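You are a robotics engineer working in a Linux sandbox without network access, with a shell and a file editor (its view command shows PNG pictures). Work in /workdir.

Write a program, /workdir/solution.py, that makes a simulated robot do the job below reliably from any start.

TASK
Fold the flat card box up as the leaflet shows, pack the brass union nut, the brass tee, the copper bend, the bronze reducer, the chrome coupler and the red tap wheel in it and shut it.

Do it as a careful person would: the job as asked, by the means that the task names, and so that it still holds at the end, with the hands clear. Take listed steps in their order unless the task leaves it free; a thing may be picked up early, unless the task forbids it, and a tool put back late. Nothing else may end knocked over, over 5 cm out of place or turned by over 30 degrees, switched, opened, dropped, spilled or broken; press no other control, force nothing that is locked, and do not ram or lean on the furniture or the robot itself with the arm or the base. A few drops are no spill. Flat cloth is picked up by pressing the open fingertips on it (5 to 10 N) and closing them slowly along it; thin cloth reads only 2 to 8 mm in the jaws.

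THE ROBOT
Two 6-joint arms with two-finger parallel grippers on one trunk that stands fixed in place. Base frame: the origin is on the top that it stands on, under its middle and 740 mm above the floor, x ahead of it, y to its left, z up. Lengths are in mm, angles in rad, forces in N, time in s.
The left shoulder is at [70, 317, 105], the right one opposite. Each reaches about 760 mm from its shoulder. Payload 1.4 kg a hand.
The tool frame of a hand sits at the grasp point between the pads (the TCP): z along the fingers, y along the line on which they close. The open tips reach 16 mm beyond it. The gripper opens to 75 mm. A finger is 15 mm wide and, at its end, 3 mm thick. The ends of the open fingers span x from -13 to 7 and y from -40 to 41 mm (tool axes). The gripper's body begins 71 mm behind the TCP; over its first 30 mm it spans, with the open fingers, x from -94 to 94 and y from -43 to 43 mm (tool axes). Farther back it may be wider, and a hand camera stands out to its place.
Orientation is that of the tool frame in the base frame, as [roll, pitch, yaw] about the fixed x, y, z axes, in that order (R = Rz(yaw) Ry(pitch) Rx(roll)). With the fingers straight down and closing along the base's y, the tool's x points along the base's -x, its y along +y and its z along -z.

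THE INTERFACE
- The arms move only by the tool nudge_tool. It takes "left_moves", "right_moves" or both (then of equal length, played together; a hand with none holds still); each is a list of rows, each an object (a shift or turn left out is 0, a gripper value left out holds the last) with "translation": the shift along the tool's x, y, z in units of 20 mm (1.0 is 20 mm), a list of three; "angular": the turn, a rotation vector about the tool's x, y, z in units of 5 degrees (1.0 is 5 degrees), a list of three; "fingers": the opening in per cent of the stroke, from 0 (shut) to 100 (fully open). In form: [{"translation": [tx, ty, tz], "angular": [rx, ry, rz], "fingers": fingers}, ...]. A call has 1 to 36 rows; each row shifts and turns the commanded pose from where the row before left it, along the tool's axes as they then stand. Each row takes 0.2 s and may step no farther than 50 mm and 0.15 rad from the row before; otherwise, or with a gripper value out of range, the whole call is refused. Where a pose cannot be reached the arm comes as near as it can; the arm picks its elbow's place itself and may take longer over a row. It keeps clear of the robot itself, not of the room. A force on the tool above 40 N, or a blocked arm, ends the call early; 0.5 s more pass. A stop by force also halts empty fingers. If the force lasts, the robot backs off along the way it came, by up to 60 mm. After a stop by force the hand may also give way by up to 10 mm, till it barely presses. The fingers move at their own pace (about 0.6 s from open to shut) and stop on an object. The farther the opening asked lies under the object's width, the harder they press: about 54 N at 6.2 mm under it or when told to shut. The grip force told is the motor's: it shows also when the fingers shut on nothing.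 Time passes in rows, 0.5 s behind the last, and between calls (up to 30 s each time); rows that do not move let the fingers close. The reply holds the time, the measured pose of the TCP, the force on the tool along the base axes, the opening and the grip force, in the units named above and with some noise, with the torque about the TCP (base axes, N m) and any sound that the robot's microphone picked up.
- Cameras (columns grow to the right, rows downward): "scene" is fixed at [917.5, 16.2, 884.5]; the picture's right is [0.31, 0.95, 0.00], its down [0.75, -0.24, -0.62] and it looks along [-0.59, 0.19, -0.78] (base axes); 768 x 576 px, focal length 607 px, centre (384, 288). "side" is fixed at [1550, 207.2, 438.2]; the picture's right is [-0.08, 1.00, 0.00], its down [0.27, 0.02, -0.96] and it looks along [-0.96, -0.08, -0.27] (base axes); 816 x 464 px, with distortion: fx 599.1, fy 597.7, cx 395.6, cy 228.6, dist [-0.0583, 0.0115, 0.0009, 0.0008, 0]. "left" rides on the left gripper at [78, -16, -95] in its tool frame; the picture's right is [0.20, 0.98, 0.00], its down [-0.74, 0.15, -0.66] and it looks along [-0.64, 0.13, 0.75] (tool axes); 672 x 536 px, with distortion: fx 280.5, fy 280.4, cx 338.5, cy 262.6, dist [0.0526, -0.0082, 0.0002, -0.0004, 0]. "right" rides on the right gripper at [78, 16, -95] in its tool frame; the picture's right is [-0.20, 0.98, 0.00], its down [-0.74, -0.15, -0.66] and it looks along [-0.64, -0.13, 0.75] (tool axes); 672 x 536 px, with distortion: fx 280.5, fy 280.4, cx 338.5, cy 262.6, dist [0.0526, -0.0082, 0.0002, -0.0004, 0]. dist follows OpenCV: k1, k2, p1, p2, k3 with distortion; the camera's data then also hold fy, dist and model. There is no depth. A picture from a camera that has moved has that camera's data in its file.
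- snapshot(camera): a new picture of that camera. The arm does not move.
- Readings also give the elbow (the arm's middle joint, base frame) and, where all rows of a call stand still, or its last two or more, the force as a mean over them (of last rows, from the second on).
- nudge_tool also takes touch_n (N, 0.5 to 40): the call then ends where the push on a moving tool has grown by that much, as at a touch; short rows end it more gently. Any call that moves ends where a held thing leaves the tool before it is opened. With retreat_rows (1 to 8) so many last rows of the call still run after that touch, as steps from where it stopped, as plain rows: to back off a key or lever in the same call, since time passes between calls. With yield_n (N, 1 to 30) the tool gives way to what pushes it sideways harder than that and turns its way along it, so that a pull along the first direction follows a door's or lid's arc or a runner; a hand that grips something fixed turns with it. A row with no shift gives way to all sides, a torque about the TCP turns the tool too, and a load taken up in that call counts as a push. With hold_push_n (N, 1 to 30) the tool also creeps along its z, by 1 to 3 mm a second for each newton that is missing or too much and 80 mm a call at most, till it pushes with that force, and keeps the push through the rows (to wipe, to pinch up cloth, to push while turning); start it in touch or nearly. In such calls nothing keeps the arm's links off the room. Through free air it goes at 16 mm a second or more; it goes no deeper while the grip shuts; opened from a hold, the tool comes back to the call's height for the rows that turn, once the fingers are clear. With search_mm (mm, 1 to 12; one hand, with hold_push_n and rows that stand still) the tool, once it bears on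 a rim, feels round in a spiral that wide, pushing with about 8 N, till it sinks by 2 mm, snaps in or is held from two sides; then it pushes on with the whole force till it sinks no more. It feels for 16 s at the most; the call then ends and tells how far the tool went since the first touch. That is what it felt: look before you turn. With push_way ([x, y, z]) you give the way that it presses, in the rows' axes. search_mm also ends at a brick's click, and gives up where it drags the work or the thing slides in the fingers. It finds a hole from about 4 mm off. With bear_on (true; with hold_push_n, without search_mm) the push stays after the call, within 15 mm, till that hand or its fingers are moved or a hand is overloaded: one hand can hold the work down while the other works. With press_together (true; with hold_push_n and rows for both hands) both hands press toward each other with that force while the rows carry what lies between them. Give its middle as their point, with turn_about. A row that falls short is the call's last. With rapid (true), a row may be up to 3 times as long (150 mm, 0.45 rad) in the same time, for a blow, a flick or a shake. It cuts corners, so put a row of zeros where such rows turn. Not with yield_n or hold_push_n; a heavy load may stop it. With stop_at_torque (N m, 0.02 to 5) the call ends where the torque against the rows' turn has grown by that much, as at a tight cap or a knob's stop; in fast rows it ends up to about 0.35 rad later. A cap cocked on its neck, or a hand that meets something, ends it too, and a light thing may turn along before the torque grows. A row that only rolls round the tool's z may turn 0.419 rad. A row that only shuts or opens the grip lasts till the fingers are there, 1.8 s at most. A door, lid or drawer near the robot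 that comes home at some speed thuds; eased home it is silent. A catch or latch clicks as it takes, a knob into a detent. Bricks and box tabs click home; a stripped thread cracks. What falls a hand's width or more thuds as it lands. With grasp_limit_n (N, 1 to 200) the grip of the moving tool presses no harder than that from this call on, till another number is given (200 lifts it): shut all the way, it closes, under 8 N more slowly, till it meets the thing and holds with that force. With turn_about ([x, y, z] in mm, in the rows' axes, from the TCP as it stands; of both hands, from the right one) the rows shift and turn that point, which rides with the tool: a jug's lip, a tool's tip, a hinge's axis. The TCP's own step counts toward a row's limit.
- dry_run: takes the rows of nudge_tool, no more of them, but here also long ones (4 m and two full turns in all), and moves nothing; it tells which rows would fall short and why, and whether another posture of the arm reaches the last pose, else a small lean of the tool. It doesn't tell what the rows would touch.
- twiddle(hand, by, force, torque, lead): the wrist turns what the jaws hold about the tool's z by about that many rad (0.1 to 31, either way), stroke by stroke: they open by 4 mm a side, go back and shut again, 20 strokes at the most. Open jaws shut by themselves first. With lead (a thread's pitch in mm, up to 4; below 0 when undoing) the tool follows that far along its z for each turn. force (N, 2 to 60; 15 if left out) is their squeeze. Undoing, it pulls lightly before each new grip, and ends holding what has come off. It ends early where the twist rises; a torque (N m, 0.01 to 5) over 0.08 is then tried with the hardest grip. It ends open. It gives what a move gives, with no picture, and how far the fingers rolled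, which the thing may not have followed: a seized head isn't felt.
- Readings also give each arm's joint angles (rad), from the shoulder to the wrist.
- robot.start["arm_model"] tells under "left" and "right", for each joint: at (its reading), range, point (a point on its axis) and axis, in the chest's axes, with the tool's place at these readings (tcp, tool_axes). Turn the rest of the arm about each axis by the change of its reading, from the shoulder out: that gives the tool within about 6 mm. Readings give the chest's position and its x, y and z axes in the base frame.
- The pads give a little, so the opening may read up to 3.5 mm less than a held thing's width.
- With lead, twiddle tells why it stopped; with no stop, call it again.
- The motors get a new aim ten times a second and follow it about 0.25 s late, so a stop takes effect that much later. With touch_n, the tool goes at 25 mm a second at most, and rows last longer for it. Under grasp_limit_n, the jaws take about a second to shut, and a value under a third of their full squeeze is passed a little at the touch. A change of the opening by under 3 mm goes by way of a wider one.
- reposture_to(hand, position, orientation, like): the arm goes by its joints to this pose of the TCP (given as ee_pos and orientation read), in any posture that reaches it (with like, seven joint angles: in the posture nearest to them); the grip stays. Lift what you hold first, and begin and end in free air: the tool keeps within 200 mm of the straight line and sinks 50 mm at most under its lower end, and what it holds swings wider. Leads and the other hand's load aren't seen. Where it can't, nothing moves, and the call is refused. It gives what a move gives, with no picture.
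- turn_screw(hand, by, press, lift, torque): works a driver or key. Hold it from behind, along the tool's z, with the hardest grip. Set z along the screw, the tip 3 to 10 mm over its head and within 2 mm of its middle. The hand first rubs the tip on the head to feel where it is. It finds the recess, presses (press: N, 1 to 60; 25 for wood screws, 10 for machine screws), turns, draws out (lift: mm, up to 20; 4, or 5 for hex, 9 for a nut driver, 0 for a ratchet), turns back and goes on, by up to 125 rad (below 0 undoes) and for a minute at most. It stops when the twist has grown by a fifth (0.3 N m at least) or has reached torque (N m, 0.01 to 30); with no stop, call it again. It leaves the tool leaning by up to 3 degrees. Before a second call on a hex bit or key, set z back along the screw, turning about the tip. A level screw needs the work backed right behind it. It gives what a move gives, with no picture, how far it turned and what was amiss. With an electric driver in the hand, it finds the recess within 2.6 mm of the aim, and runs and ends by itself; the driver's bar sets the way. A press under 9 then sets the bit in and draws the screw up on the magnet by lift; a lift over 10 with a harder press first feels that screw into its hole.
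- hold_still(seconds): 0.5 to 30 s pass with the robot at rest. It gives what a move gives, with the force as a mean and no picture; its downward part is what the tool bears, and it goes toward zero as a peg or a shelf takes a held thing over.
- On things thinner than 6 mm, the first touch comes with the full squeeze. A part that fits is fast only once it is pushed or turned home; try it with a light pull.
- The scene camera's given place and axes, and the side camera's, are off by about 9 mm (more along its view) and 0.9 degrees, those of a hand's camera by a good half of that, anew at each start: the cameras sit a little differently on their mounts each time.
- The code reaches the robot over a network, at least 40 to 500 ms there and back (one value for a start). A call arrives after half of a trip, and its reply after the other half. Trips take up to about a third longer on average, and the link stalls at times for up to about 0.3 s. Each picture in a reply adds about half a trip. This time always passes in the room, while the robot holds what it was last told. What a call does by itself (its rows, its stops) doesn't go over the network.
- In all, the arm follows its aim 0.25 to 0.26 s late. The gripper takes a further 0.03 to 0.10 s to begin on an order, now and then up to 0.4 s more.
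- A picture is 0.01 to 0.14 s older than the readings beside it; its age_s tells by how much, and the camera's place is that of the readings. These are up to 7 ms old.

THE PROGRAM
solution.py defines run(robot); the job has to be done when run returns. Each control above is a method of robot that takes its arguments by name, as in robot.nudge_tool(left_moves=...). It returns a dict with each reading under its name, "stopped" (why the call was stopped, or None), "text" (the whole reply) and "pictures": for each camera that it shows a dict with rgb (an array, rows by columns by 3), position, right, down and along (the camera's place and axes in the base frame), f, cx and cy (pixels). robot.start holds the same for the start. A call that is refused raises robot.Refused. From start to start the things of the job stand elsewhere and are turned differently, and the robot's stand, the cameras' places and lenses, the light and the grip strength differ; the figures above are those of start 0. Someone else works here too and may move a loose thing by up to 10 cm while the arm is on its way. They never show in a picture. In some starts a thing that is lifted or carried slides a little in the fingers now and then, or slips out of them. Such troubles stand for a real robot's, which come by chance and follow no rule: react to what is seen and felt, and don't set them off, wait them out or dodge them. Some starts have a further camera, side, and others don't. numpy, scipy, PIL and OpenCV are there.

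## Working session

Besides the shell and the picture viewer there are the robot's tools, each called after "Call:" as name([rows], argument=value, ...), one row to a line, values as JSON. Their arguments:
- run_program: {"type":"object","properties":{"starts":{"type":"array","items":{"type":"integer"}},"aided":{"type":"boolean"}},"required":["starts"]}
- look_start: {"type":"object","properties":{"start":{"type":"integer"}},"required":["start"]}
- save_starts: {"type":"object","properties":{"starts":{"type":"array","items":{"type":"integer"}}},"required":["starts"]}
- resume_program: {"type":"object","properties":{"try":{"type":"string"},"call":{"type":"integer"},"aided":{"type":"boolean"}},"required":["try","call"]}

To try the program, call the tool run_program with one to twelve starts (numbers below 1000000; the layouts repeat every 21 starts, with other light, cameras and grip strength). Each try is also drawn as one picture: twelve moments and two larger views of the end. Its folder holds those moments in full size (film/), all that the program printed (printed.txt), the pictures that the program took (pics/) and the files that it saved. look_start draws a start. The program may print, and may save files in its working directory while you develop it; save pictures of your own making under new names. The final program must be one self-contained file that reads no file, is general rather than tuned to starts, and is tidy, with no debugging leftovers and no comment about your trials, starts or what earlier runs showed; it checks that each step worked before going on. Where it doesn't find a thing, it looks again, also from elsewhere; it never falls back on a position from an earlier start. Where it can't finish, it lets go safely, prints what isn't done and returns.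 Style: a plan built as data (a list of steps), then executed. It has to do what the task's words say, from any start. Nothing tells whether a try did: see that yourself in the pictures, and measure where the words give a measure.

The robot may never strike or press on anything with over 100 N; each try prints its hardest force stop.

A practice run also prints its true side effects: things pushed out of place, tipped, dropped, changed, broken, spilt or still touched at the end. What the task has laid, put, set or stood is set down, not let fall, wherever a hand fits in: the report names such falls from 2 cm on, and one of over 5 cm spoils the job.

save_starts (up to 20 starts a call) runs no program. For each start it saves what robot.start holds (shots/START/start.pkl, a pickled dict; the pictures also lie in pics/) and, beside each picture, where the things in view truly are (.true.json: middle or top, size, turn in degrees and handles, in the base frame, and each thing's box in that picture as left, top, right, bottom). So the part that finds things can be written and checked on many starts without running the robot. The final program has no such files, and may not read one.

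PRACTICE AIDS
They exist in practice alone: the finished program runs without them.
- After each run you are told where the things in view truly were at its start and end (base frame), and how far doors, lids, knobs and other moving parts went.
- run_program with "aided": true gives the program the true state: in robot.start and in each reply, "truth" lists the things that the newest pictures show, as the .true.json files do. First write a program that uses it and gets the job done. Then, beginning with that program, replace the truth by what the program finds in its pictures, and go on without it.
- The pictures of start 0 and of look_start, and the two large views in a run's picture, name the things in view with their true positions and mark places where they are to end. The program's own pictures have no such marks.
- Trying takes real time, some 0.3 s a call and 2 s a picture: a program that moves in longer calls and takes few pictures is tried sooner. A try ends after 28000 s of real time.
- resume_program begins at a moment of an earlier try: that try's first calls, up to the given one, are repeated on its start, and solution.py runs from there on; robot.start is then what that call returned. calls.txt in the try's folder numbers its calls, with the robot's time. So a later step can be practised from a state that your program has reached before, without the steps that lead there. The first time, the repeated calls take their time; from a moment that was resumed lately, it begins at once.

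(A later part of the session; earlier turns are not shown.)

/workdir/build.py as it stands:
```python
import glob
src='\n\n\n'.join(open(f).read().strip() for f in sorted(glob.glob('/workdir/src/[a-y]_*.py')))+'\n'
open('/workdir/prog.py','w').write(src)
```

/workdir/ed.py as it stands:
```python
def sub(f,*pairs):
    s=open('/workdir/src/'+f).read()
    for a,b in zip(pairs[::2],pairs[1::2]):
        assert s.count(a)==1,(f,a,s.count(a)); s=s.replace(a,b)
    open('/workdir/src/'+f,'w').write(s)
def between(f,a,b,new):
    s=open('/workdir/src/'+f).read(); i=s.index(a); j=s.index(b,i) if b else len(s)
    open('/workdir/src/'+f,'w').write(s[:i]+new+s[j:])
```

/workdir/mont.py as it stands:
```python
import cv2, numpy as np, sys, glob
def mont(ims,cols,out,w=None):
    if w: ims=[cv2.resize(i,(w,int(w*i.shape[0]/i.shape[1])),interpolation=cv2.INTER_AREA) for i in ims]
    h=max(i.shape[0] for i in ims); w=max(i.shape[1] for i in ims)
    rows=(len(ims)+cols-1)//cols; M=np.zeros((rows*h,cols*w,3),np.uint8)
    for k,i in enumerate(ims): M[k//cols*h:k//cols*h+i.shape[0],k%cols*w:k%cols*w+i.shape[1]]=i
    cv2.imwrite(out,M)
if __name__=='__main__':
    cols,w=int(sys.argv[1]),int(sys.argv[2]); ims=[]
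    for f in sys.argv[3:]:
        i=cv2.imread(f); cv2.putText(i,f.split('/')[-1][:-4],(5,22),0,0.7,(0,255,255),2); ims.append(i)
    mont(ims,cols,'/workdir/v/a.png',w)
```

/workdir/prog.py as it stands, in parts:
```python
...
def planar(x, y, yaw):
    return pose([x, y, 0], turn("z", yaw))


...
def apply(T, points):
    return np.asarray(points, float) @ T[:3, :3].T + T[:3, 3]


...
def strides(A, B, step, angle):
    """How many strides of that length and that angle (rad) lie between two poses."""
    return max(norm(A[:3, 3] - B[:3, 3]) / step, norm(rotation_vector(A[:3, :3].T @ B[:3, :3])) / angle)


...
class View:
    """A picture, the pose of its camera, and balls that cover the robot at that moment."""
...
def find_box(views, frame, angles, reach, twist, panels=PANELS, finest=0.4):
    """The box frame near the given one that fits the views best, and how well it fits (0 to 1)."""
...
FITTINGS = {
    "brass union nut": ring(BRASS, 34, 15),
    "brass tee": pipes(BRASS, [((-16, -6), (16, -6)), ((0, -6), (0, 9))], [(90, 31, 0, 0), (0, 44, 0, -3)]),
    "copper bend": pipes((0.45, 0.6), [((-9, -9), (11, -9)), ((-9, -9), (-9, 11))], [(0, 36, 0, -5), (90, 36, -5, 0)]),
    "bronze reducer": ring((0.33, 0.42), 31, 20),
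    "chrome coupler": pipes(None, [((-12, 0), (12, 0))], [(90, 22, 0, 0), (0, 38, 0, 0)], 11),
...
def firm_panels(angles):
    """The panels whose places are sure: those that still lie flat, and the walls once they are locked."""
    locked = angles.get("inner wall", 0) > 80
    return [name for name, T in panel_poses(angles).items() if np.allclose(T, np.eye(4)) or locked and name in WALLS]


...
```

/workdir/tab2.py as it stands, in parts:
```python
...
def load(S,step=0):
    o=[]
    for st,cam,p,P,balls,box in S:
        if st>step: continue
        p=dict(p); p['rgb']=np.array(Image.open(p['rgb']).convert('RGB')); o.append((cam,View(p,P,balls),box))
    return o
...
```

```bash
cd /workdir; cat > e_veto.py <<'E'
import sys,glob,pickle
from prog import *
np.set_printoptions(precision=2,suppress=True,linewidth=200)
rng=np.random.default_rng(0); out={}
for d in sorted(glob.glob('runs/09[234]_*'))[::2]:
    LOG,_=pickle.load(open(d+'/log.pkl','rb'))
    for i,v in enumerate(LOG[:-1]):
        if v['cam']!='scene' or not 11<=v['step']<28 or (v['step']>=22 and i%2): continue
        p=dict(v['pic'],rgb=cv2.imread('%s/views/%03d.png'%(d,i))[:,:,::-1]); view=View(p,v['pose'],v['balls'])
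        here=find_box([view],v['box'],v['angles'],6,2,finest=0.9)[1]
        far=[find_box([view],v['box']@planar(*m),v['angles'],6,2,finest=0.9)[1] for m in [(-53,-90,0),(0,-25,0),(25,0,0),(*rng.uniform(-100,100,2),rng.uniform(-15,15))]]
        out.setdefault(min(v['step'],22),[]).append([here,*far,here-max(far)])
for k,a in sorted(out.items()):
    a=np.array(a); print(k,len(a),'here min/med',a[:,0].min().round(2),np.median(a[:,0]).round(2),'far max',a[:,1:5].max(0),'margin min',a[:,5].min().round(2))
E
time python3 e_veto.py
```

```text
11 3 here min/med 0.54 0.55 far max [0.05 0.1  0.25 0.08] margin min 0.29
15 13 here min/med 0.35 0.4 far max [0.05 0.19 0.23 0.1 ] margin min 0.17
16 13 here min/med 0.3 0.34 far max [0.03 0.22 0.25 0.14] margin min 0.09
17 13 here min/med 0.26 0.32 far max [0.04 0.22 0.25 0.11] margin min 0.06
18 13 here min/med 0.35 0.39 far max [0.03 0.23 0.26 0.11] margin min 0.14
19 13 here min/med 0.32 0.37 far max [0.04 0.25 0.26 0.11] margin min 0.1
20 13 here min/med 0.32 0.37 far max [0.03 0.25 0.27 0.15] margin min 0.13
21 13 here min/med 0.32 0.36 far max [0.04 0.21 0.22 0.1 ] margin min 0.15
22 49 here min/med 0.34 0.39 far max [0.02 0.25 0.28 0.21] margin min 0.11
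real	1m39.775s
user	1m27.327s
sys	0m10.225s
```

```bash
cd /workdir; cat > e_room.py <<'E'
import sys,glob,pickle
from prog import *
import prog
np.set_printoptions(precision=0,suppress=True,linewidth=200)
R={}
for d in sorted(glob.glob('runs/09[234]_*')):
    M=pickle.load(open(d+'/marks.pkl','rb'))
    if 29 not in M: continue
    s,_,known=pickle.loads(M[29])
    for n,T in s['fittings'].items():
        f=FITTINGS[n]; p=apply(inv(s['box'])@T,f.cores)[:,:2]
        R.setdefault(n,[]).append([*(p.min(0)-f.radius),*(p.max(0)+f.radius)])
for n,a in R.items():
    a=np.array(a); print(n,'low x',np.sort(a[:,0])[:3],'low y',np.sort(a[:,1])[:5],'high x',np.sort(a[:,2])[-3:],'high y',np.sort(a[:,3])[-3:])
t=pickle.loads(M[22])[2]
for n in FITTINGS: print(n,{k:v for k,v in t[n].items() if k in('size','centre')})
E
python3 e_room.py; cat src/k_pack.py | sed -n 1,12p; grep -n "def locate" -A 18 src/g_look.py | head -30
```

```text
brass union nut low x [-73. -72. -72.] low y [0. 1. 2. 2. 3.] high x [-34. -33. -33.] high y [45. 45. 46.]
brass tee low x [-35. -26. -26.] low y [-2. -2. -1. -1. -0.] high x [24. 25. 27.] high y [53. 53. 53.]
copper bend low x [29. 29. 30.] low y [-5. -4. -3. -3. -2.] high x [72. 72. 74.] high y [54. 54. 56.]
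bronze reducer low x [-71. -70. -70.] low y [-44. -43. -40. -39. -39.] high x [-35. -34. -33.] high y [1. 2. 2.]
chrome coupler low x [-24. -23. -23.] low y [-59. -56. -56. -54. -54.] high x [24. 24. 28.] high y [-4.  1.  2.]
red tap wheel low x [30. 30. 30.] low y [-48. -45. -44. -44. -44.] high x [73. 74. 74.] high y [1. 1. 2.]
brass union nut {'centre': [535.0, 282.0, 12.0], 'size': [36.0, 31.0, 15.0]}
brass tee {'centre': [570.0, 333.0, 14.0], 'size': [44.0, 31.0, 19.0]}
copper bend {'centre': [607.0, 393.0, 13.0], 'size': [36.0, 36.0, 19.0]}
bronze reducer {'centre': [476.0, 320.0, 14.0], 'size': [33.0, 29.0, 20.0]}
chrome coupler {'centre': [510.0, 372.0, 14.0], 'size': [38.0, 23.0, 20.0]}
red tap wheel {'centre': [543.0, 424.0, 13.0], 'size': [38.0, 38.0, 17.0]}
# ---------------------------------------------------------------- packing

SLOTS = [(-52, 24), (0, 24), (52, 24), (-52, -24), (0, -24), (52, -24), (-26, -30), (26, -30)]
OVER_THE_BOX = [pose([0, 25, 95], upright(-90, 10)), pose([20, -35, 100], upright(-90, 5))]
BESIDE_THE_BOX = pose([155, 5, 66], upright(-60, 20))
LEAST_BEND = 0.8            # a straighter elbow is slow to settle
SEARCH_SPOTS = [(280, 150), (130, 110), (420, 170), (280, 60), (200, 260)]      # in the table frame


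def note_fittings(rig, view, frame, half):
    """Note where the fittings lie that a view shows about a frame; a known place is only refined."""
    eye, poses = apply(inv(rig.box), view.pose[:3, 3]), panel_poses(rig.angles)
21:def locate(rig, views):
22-    """Correct the box frame by these views, if they show it well; whether they show it at all."""
23-    firm = firm_panels(rig.angles)
24-    frame, quality = find_box(views, rig.box, rig.angles, 6, 2, firm)
25-    if quality < 0.35:
26-        moved, better = find_box(views, rig.box, rig.angles, 40 if rig.holder else 112, 20, firm)
27-        if better > max(quality + 0.08, 0.2):
28-            frame, quality = moved, better
29-    if quality > 0.2:
30-        rig.box = frame
31-    if rig.pinching:
32-        jaws = rig.at("right")
33-        rig.box = rig.box @ planar(*jaws[:2, 3], wrap(yaw_of(jaws), 180)) @ shift(-jaws[0, 3], -PINCH[1, 3])
34-    return quality > 0.15
35-
36-
37-def keep_track(rig, cameras):
38-    """Correct the box frame by these cameras where they are; if they do not show the box, search for it."""
39-    if not locate(rig, [rig.view(camera) for camera in cameras]):
```

```bash
cd /workdir; cat > /tmp/e.py <<'E'
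import sys; sys.path.insert(0,'/workdir')
from ed import *
sub('g_look.py','''def locate(rig, views):''','''def scene_agrees(rig, frame):
    """Whether the scene camera shows the box at that frame rather than where it was; a close view may deceive."""
    view = rig.view("scene")
    there, here = (find_box([view], T, rig.angles, 6, 2, finest=0.9)[1] for T in (frame, rig.box))
    return there >= here


def locate(rig, views):''',
'''        if better > max(quality + 0.08, 0.2):
''','''        if better > max(quality + 0.08, 0.2) and (strides(frame, moved, 15, 0.1) < 1 or scene_agrees(rig, moved)):
''')
E
python3 /tmp/e.py; python3 build.py; cat > /tmp/t.py <<'E'
import sys,glob,pickle,json; sys.path.insert(0,'/workdir')
from prog import *
P='/workdir/runs/096_start5025/pics/441_left'
pic=dict(json.load(open(P+'.json')),rgb=cv2.imread(P+'.png')[:,:,::-1])
for d in sorted(glob.glob('/workdir/runs/094_*'))[:9]:
    LOG,_=pickle.load(open(d+'/log.pkl','rb'))
    k=[i for i,v in enumerate(LOG) if v['step']==24 and v['cam']=='scene'][-1]; v=LOG[k+1]
    view=View(pic,v['pose'],v['balls']); firm=firm_panels(v['angles'])
    a=find_box([view],v['box'],v['angles'],6,2,firm); b=find_box([view],v['box'],v['angles'],112,20,firm)
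    print(d[-4:],'near q%.2f'%a[1],'far q%.2f'%b[1],(inv(v['box'])@b[0])[:2,3].round())
E
python3 /tmp/t.py
```

```text
4032 near q0.14 far q0.16 [ -50. -100.]
4033 near q0.22 far q0.23 [  3. -12.]
4037 near q0.18 far q0.25 [ -48. -102.]
4043 near q0.20 far q0.25 [ -53. -107.]
4044 near q0.09 far q0.06 [21. 11.]
4045 near q0.17 far q0.22 [ -49. -104.]
4047 near q0.21 far q0.21 [-2. -6.]
4050 near q0.22 far q0.23 [ -61. -102.]
4051 near q0.16 far q0.16 [1. 2.]
```

```bash
cd /workdir; P=runs/095_start5010/pics; ls $P | grep png | sed -n 28,50p | tr '\n' ' '; echo; sed -n 100,150p runs/095_start5010/calls.txt | awk '{printf "%s:%s:%s ", $1,$2,substr($4,1,4)}'
```

```text
092_left.png 096_left.png 101_right.png 104_right.png 108_right.png 111_right.png 115_right.png 118_right.png 121_scene.png 124_left.png 125_right.png 141_right.png 144_left.png 145_right.png 152_left.png 153_right.png 160_left.png 161_right.png 181_left.png 202_left.png 220_left.png 224_left.png 229_left.png 
100:167.5:snap 101:167.8:snap 102:171.0:nudg 103:173.5:nudg 104:175.9:nudg 105:179.2:nudg 106:180.1:nudg 107:182.1:nudg 108:183.8:nudg 109:185.0:nudg 110:187.6:nudg 111:189.9:nudg 112:191.7:nudg 113:193.4:nudg 114:196.7:nudg 115:196.9:snap 116:201.3:nudg 117:201.5:snap 118:201.8:snap 119:204.5:nudg 120:208.5:nudg 121:210.2:nudg 122:212.6:nudg 123:214.9:nudg 124:215.1:snap 125:215.5:snap 126:217.4:nudg 127:218.7:nudg 128:220.4:nudg 129:221.8:nudg 130:224.2:nudg 131:224.4:snap 132:224.8:snap 133:229.3:nudg 134:232.3:nudg 135:234.6:nudg 136:235.5:repo 137:237.9:nudg 138:241.3:nudg 139:242.3:nudg 140:243.8:nudg 141:245.4:nudg 142:246.6:nudg 143:247.9:nudg 144:249.0:nudg 145:250.1:nudg 146:251.1:nudg 147:253.3:hold 148:255.8:nudg 149:259.0:nudg 150:259.2:snap 
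```

```bash
cd /workdir; P=runs/095_start5010/pics; python3 mont.py 4 490 $P/121_scene.png $P/124_left.png $P/125_right.png $P/141_right.png $P/144_left.png $P/145_right.png $P/152_left.png $P/153_right.png $P/160_left.png $P/161_right.png runs/095_start5010/film/04* $P/181_left.png; sed -n 88,135p runs/095_start5010/calls.txt | awk '{printf "%s:%s:%s ", $1,$2,substr($4,1,4)}'
```

```text
88:140.3:nudg 89:141.6:hold 90:141.8:snap 91:145.2:nudg 92:146.4:hold 93:146.6:snap 94:151.5:nudg 95:152.7:hold 96:152.9:snap 97:157.9:nudg 98:158.1:snap 99:167.3:nudg 100:167.5:snap 101:167.8:snap 102:171.0:nudg 103:173.5:nudg 104:175.9:nudg 105:179.2:nudg 106:180.1:nudg 107:182.1:nudg 108:183.8:nudg 109:185.0:nudg 110:187.6:nudg 111:189.9:nudg 112:191.7:nudg 113:193.4:nudg 114:196.7:nudg 115:196.9:snap 116:201.3:nudg 117:201.5:snap 118:201.8:snap 119:204.5:nudg 120:208.5:nudg 121:210.2:nudg 122:212.6:nudg 123:214.9:nudg 124:215.1:snap 125:215.5:snap 126:217.4:nudg 127:218.7:nudg 128:220.4:nudg 129:221.8:nudg 130:224.2:nudg 131:224.4:snap 132:224.8:snap 133:229.3:nudg 134:232.3:nudg 135:234.6:nudg 
```

View /workdir/v/a.png

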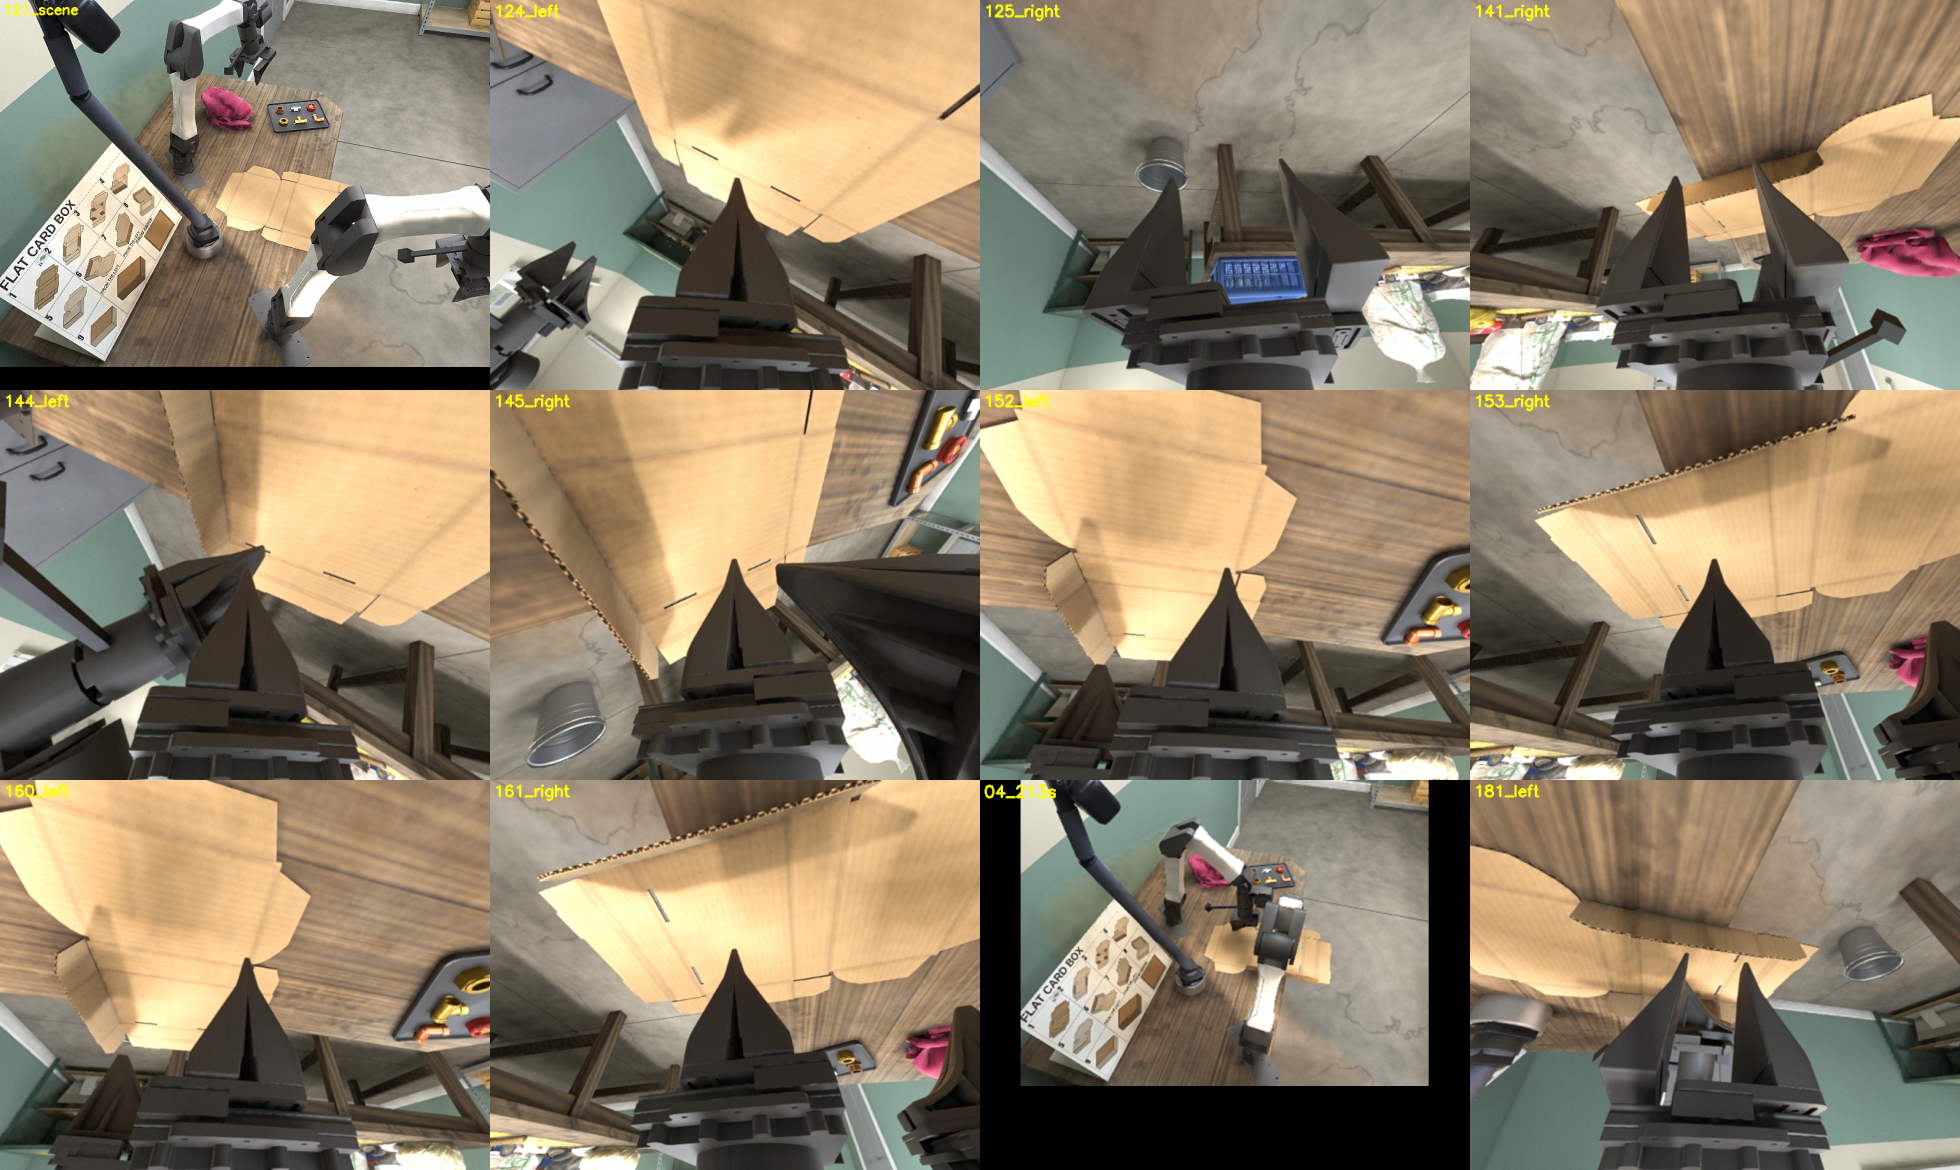

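```bash
cd /workdir; cp prog.py solution.py; cp prog.py prog_097.py; diff prog_094.py solution.py; python3 -c "import solution"
```

```text
1130a1131,1137
> def scene_agrees(rig, frame):
>     """Whether the scene camera shows the box at that frame rather than where it was; a close view may deceive."""
>     view = rig.view("scene")
>     there, here = (find_box([view], T, rig.angles, 6, 2, finest=0.9)[1] for T in (frame, rig.box))
>     return there >= here
> 
> 
1137c1144
<         if better > max(quality + 0.08, 0.2):
---
>         if better > max(quality + 0.08, 0.2) and (strides(frame, moved, 15, 0.1) < 1 or scene_agrees(rig, moved)):
```

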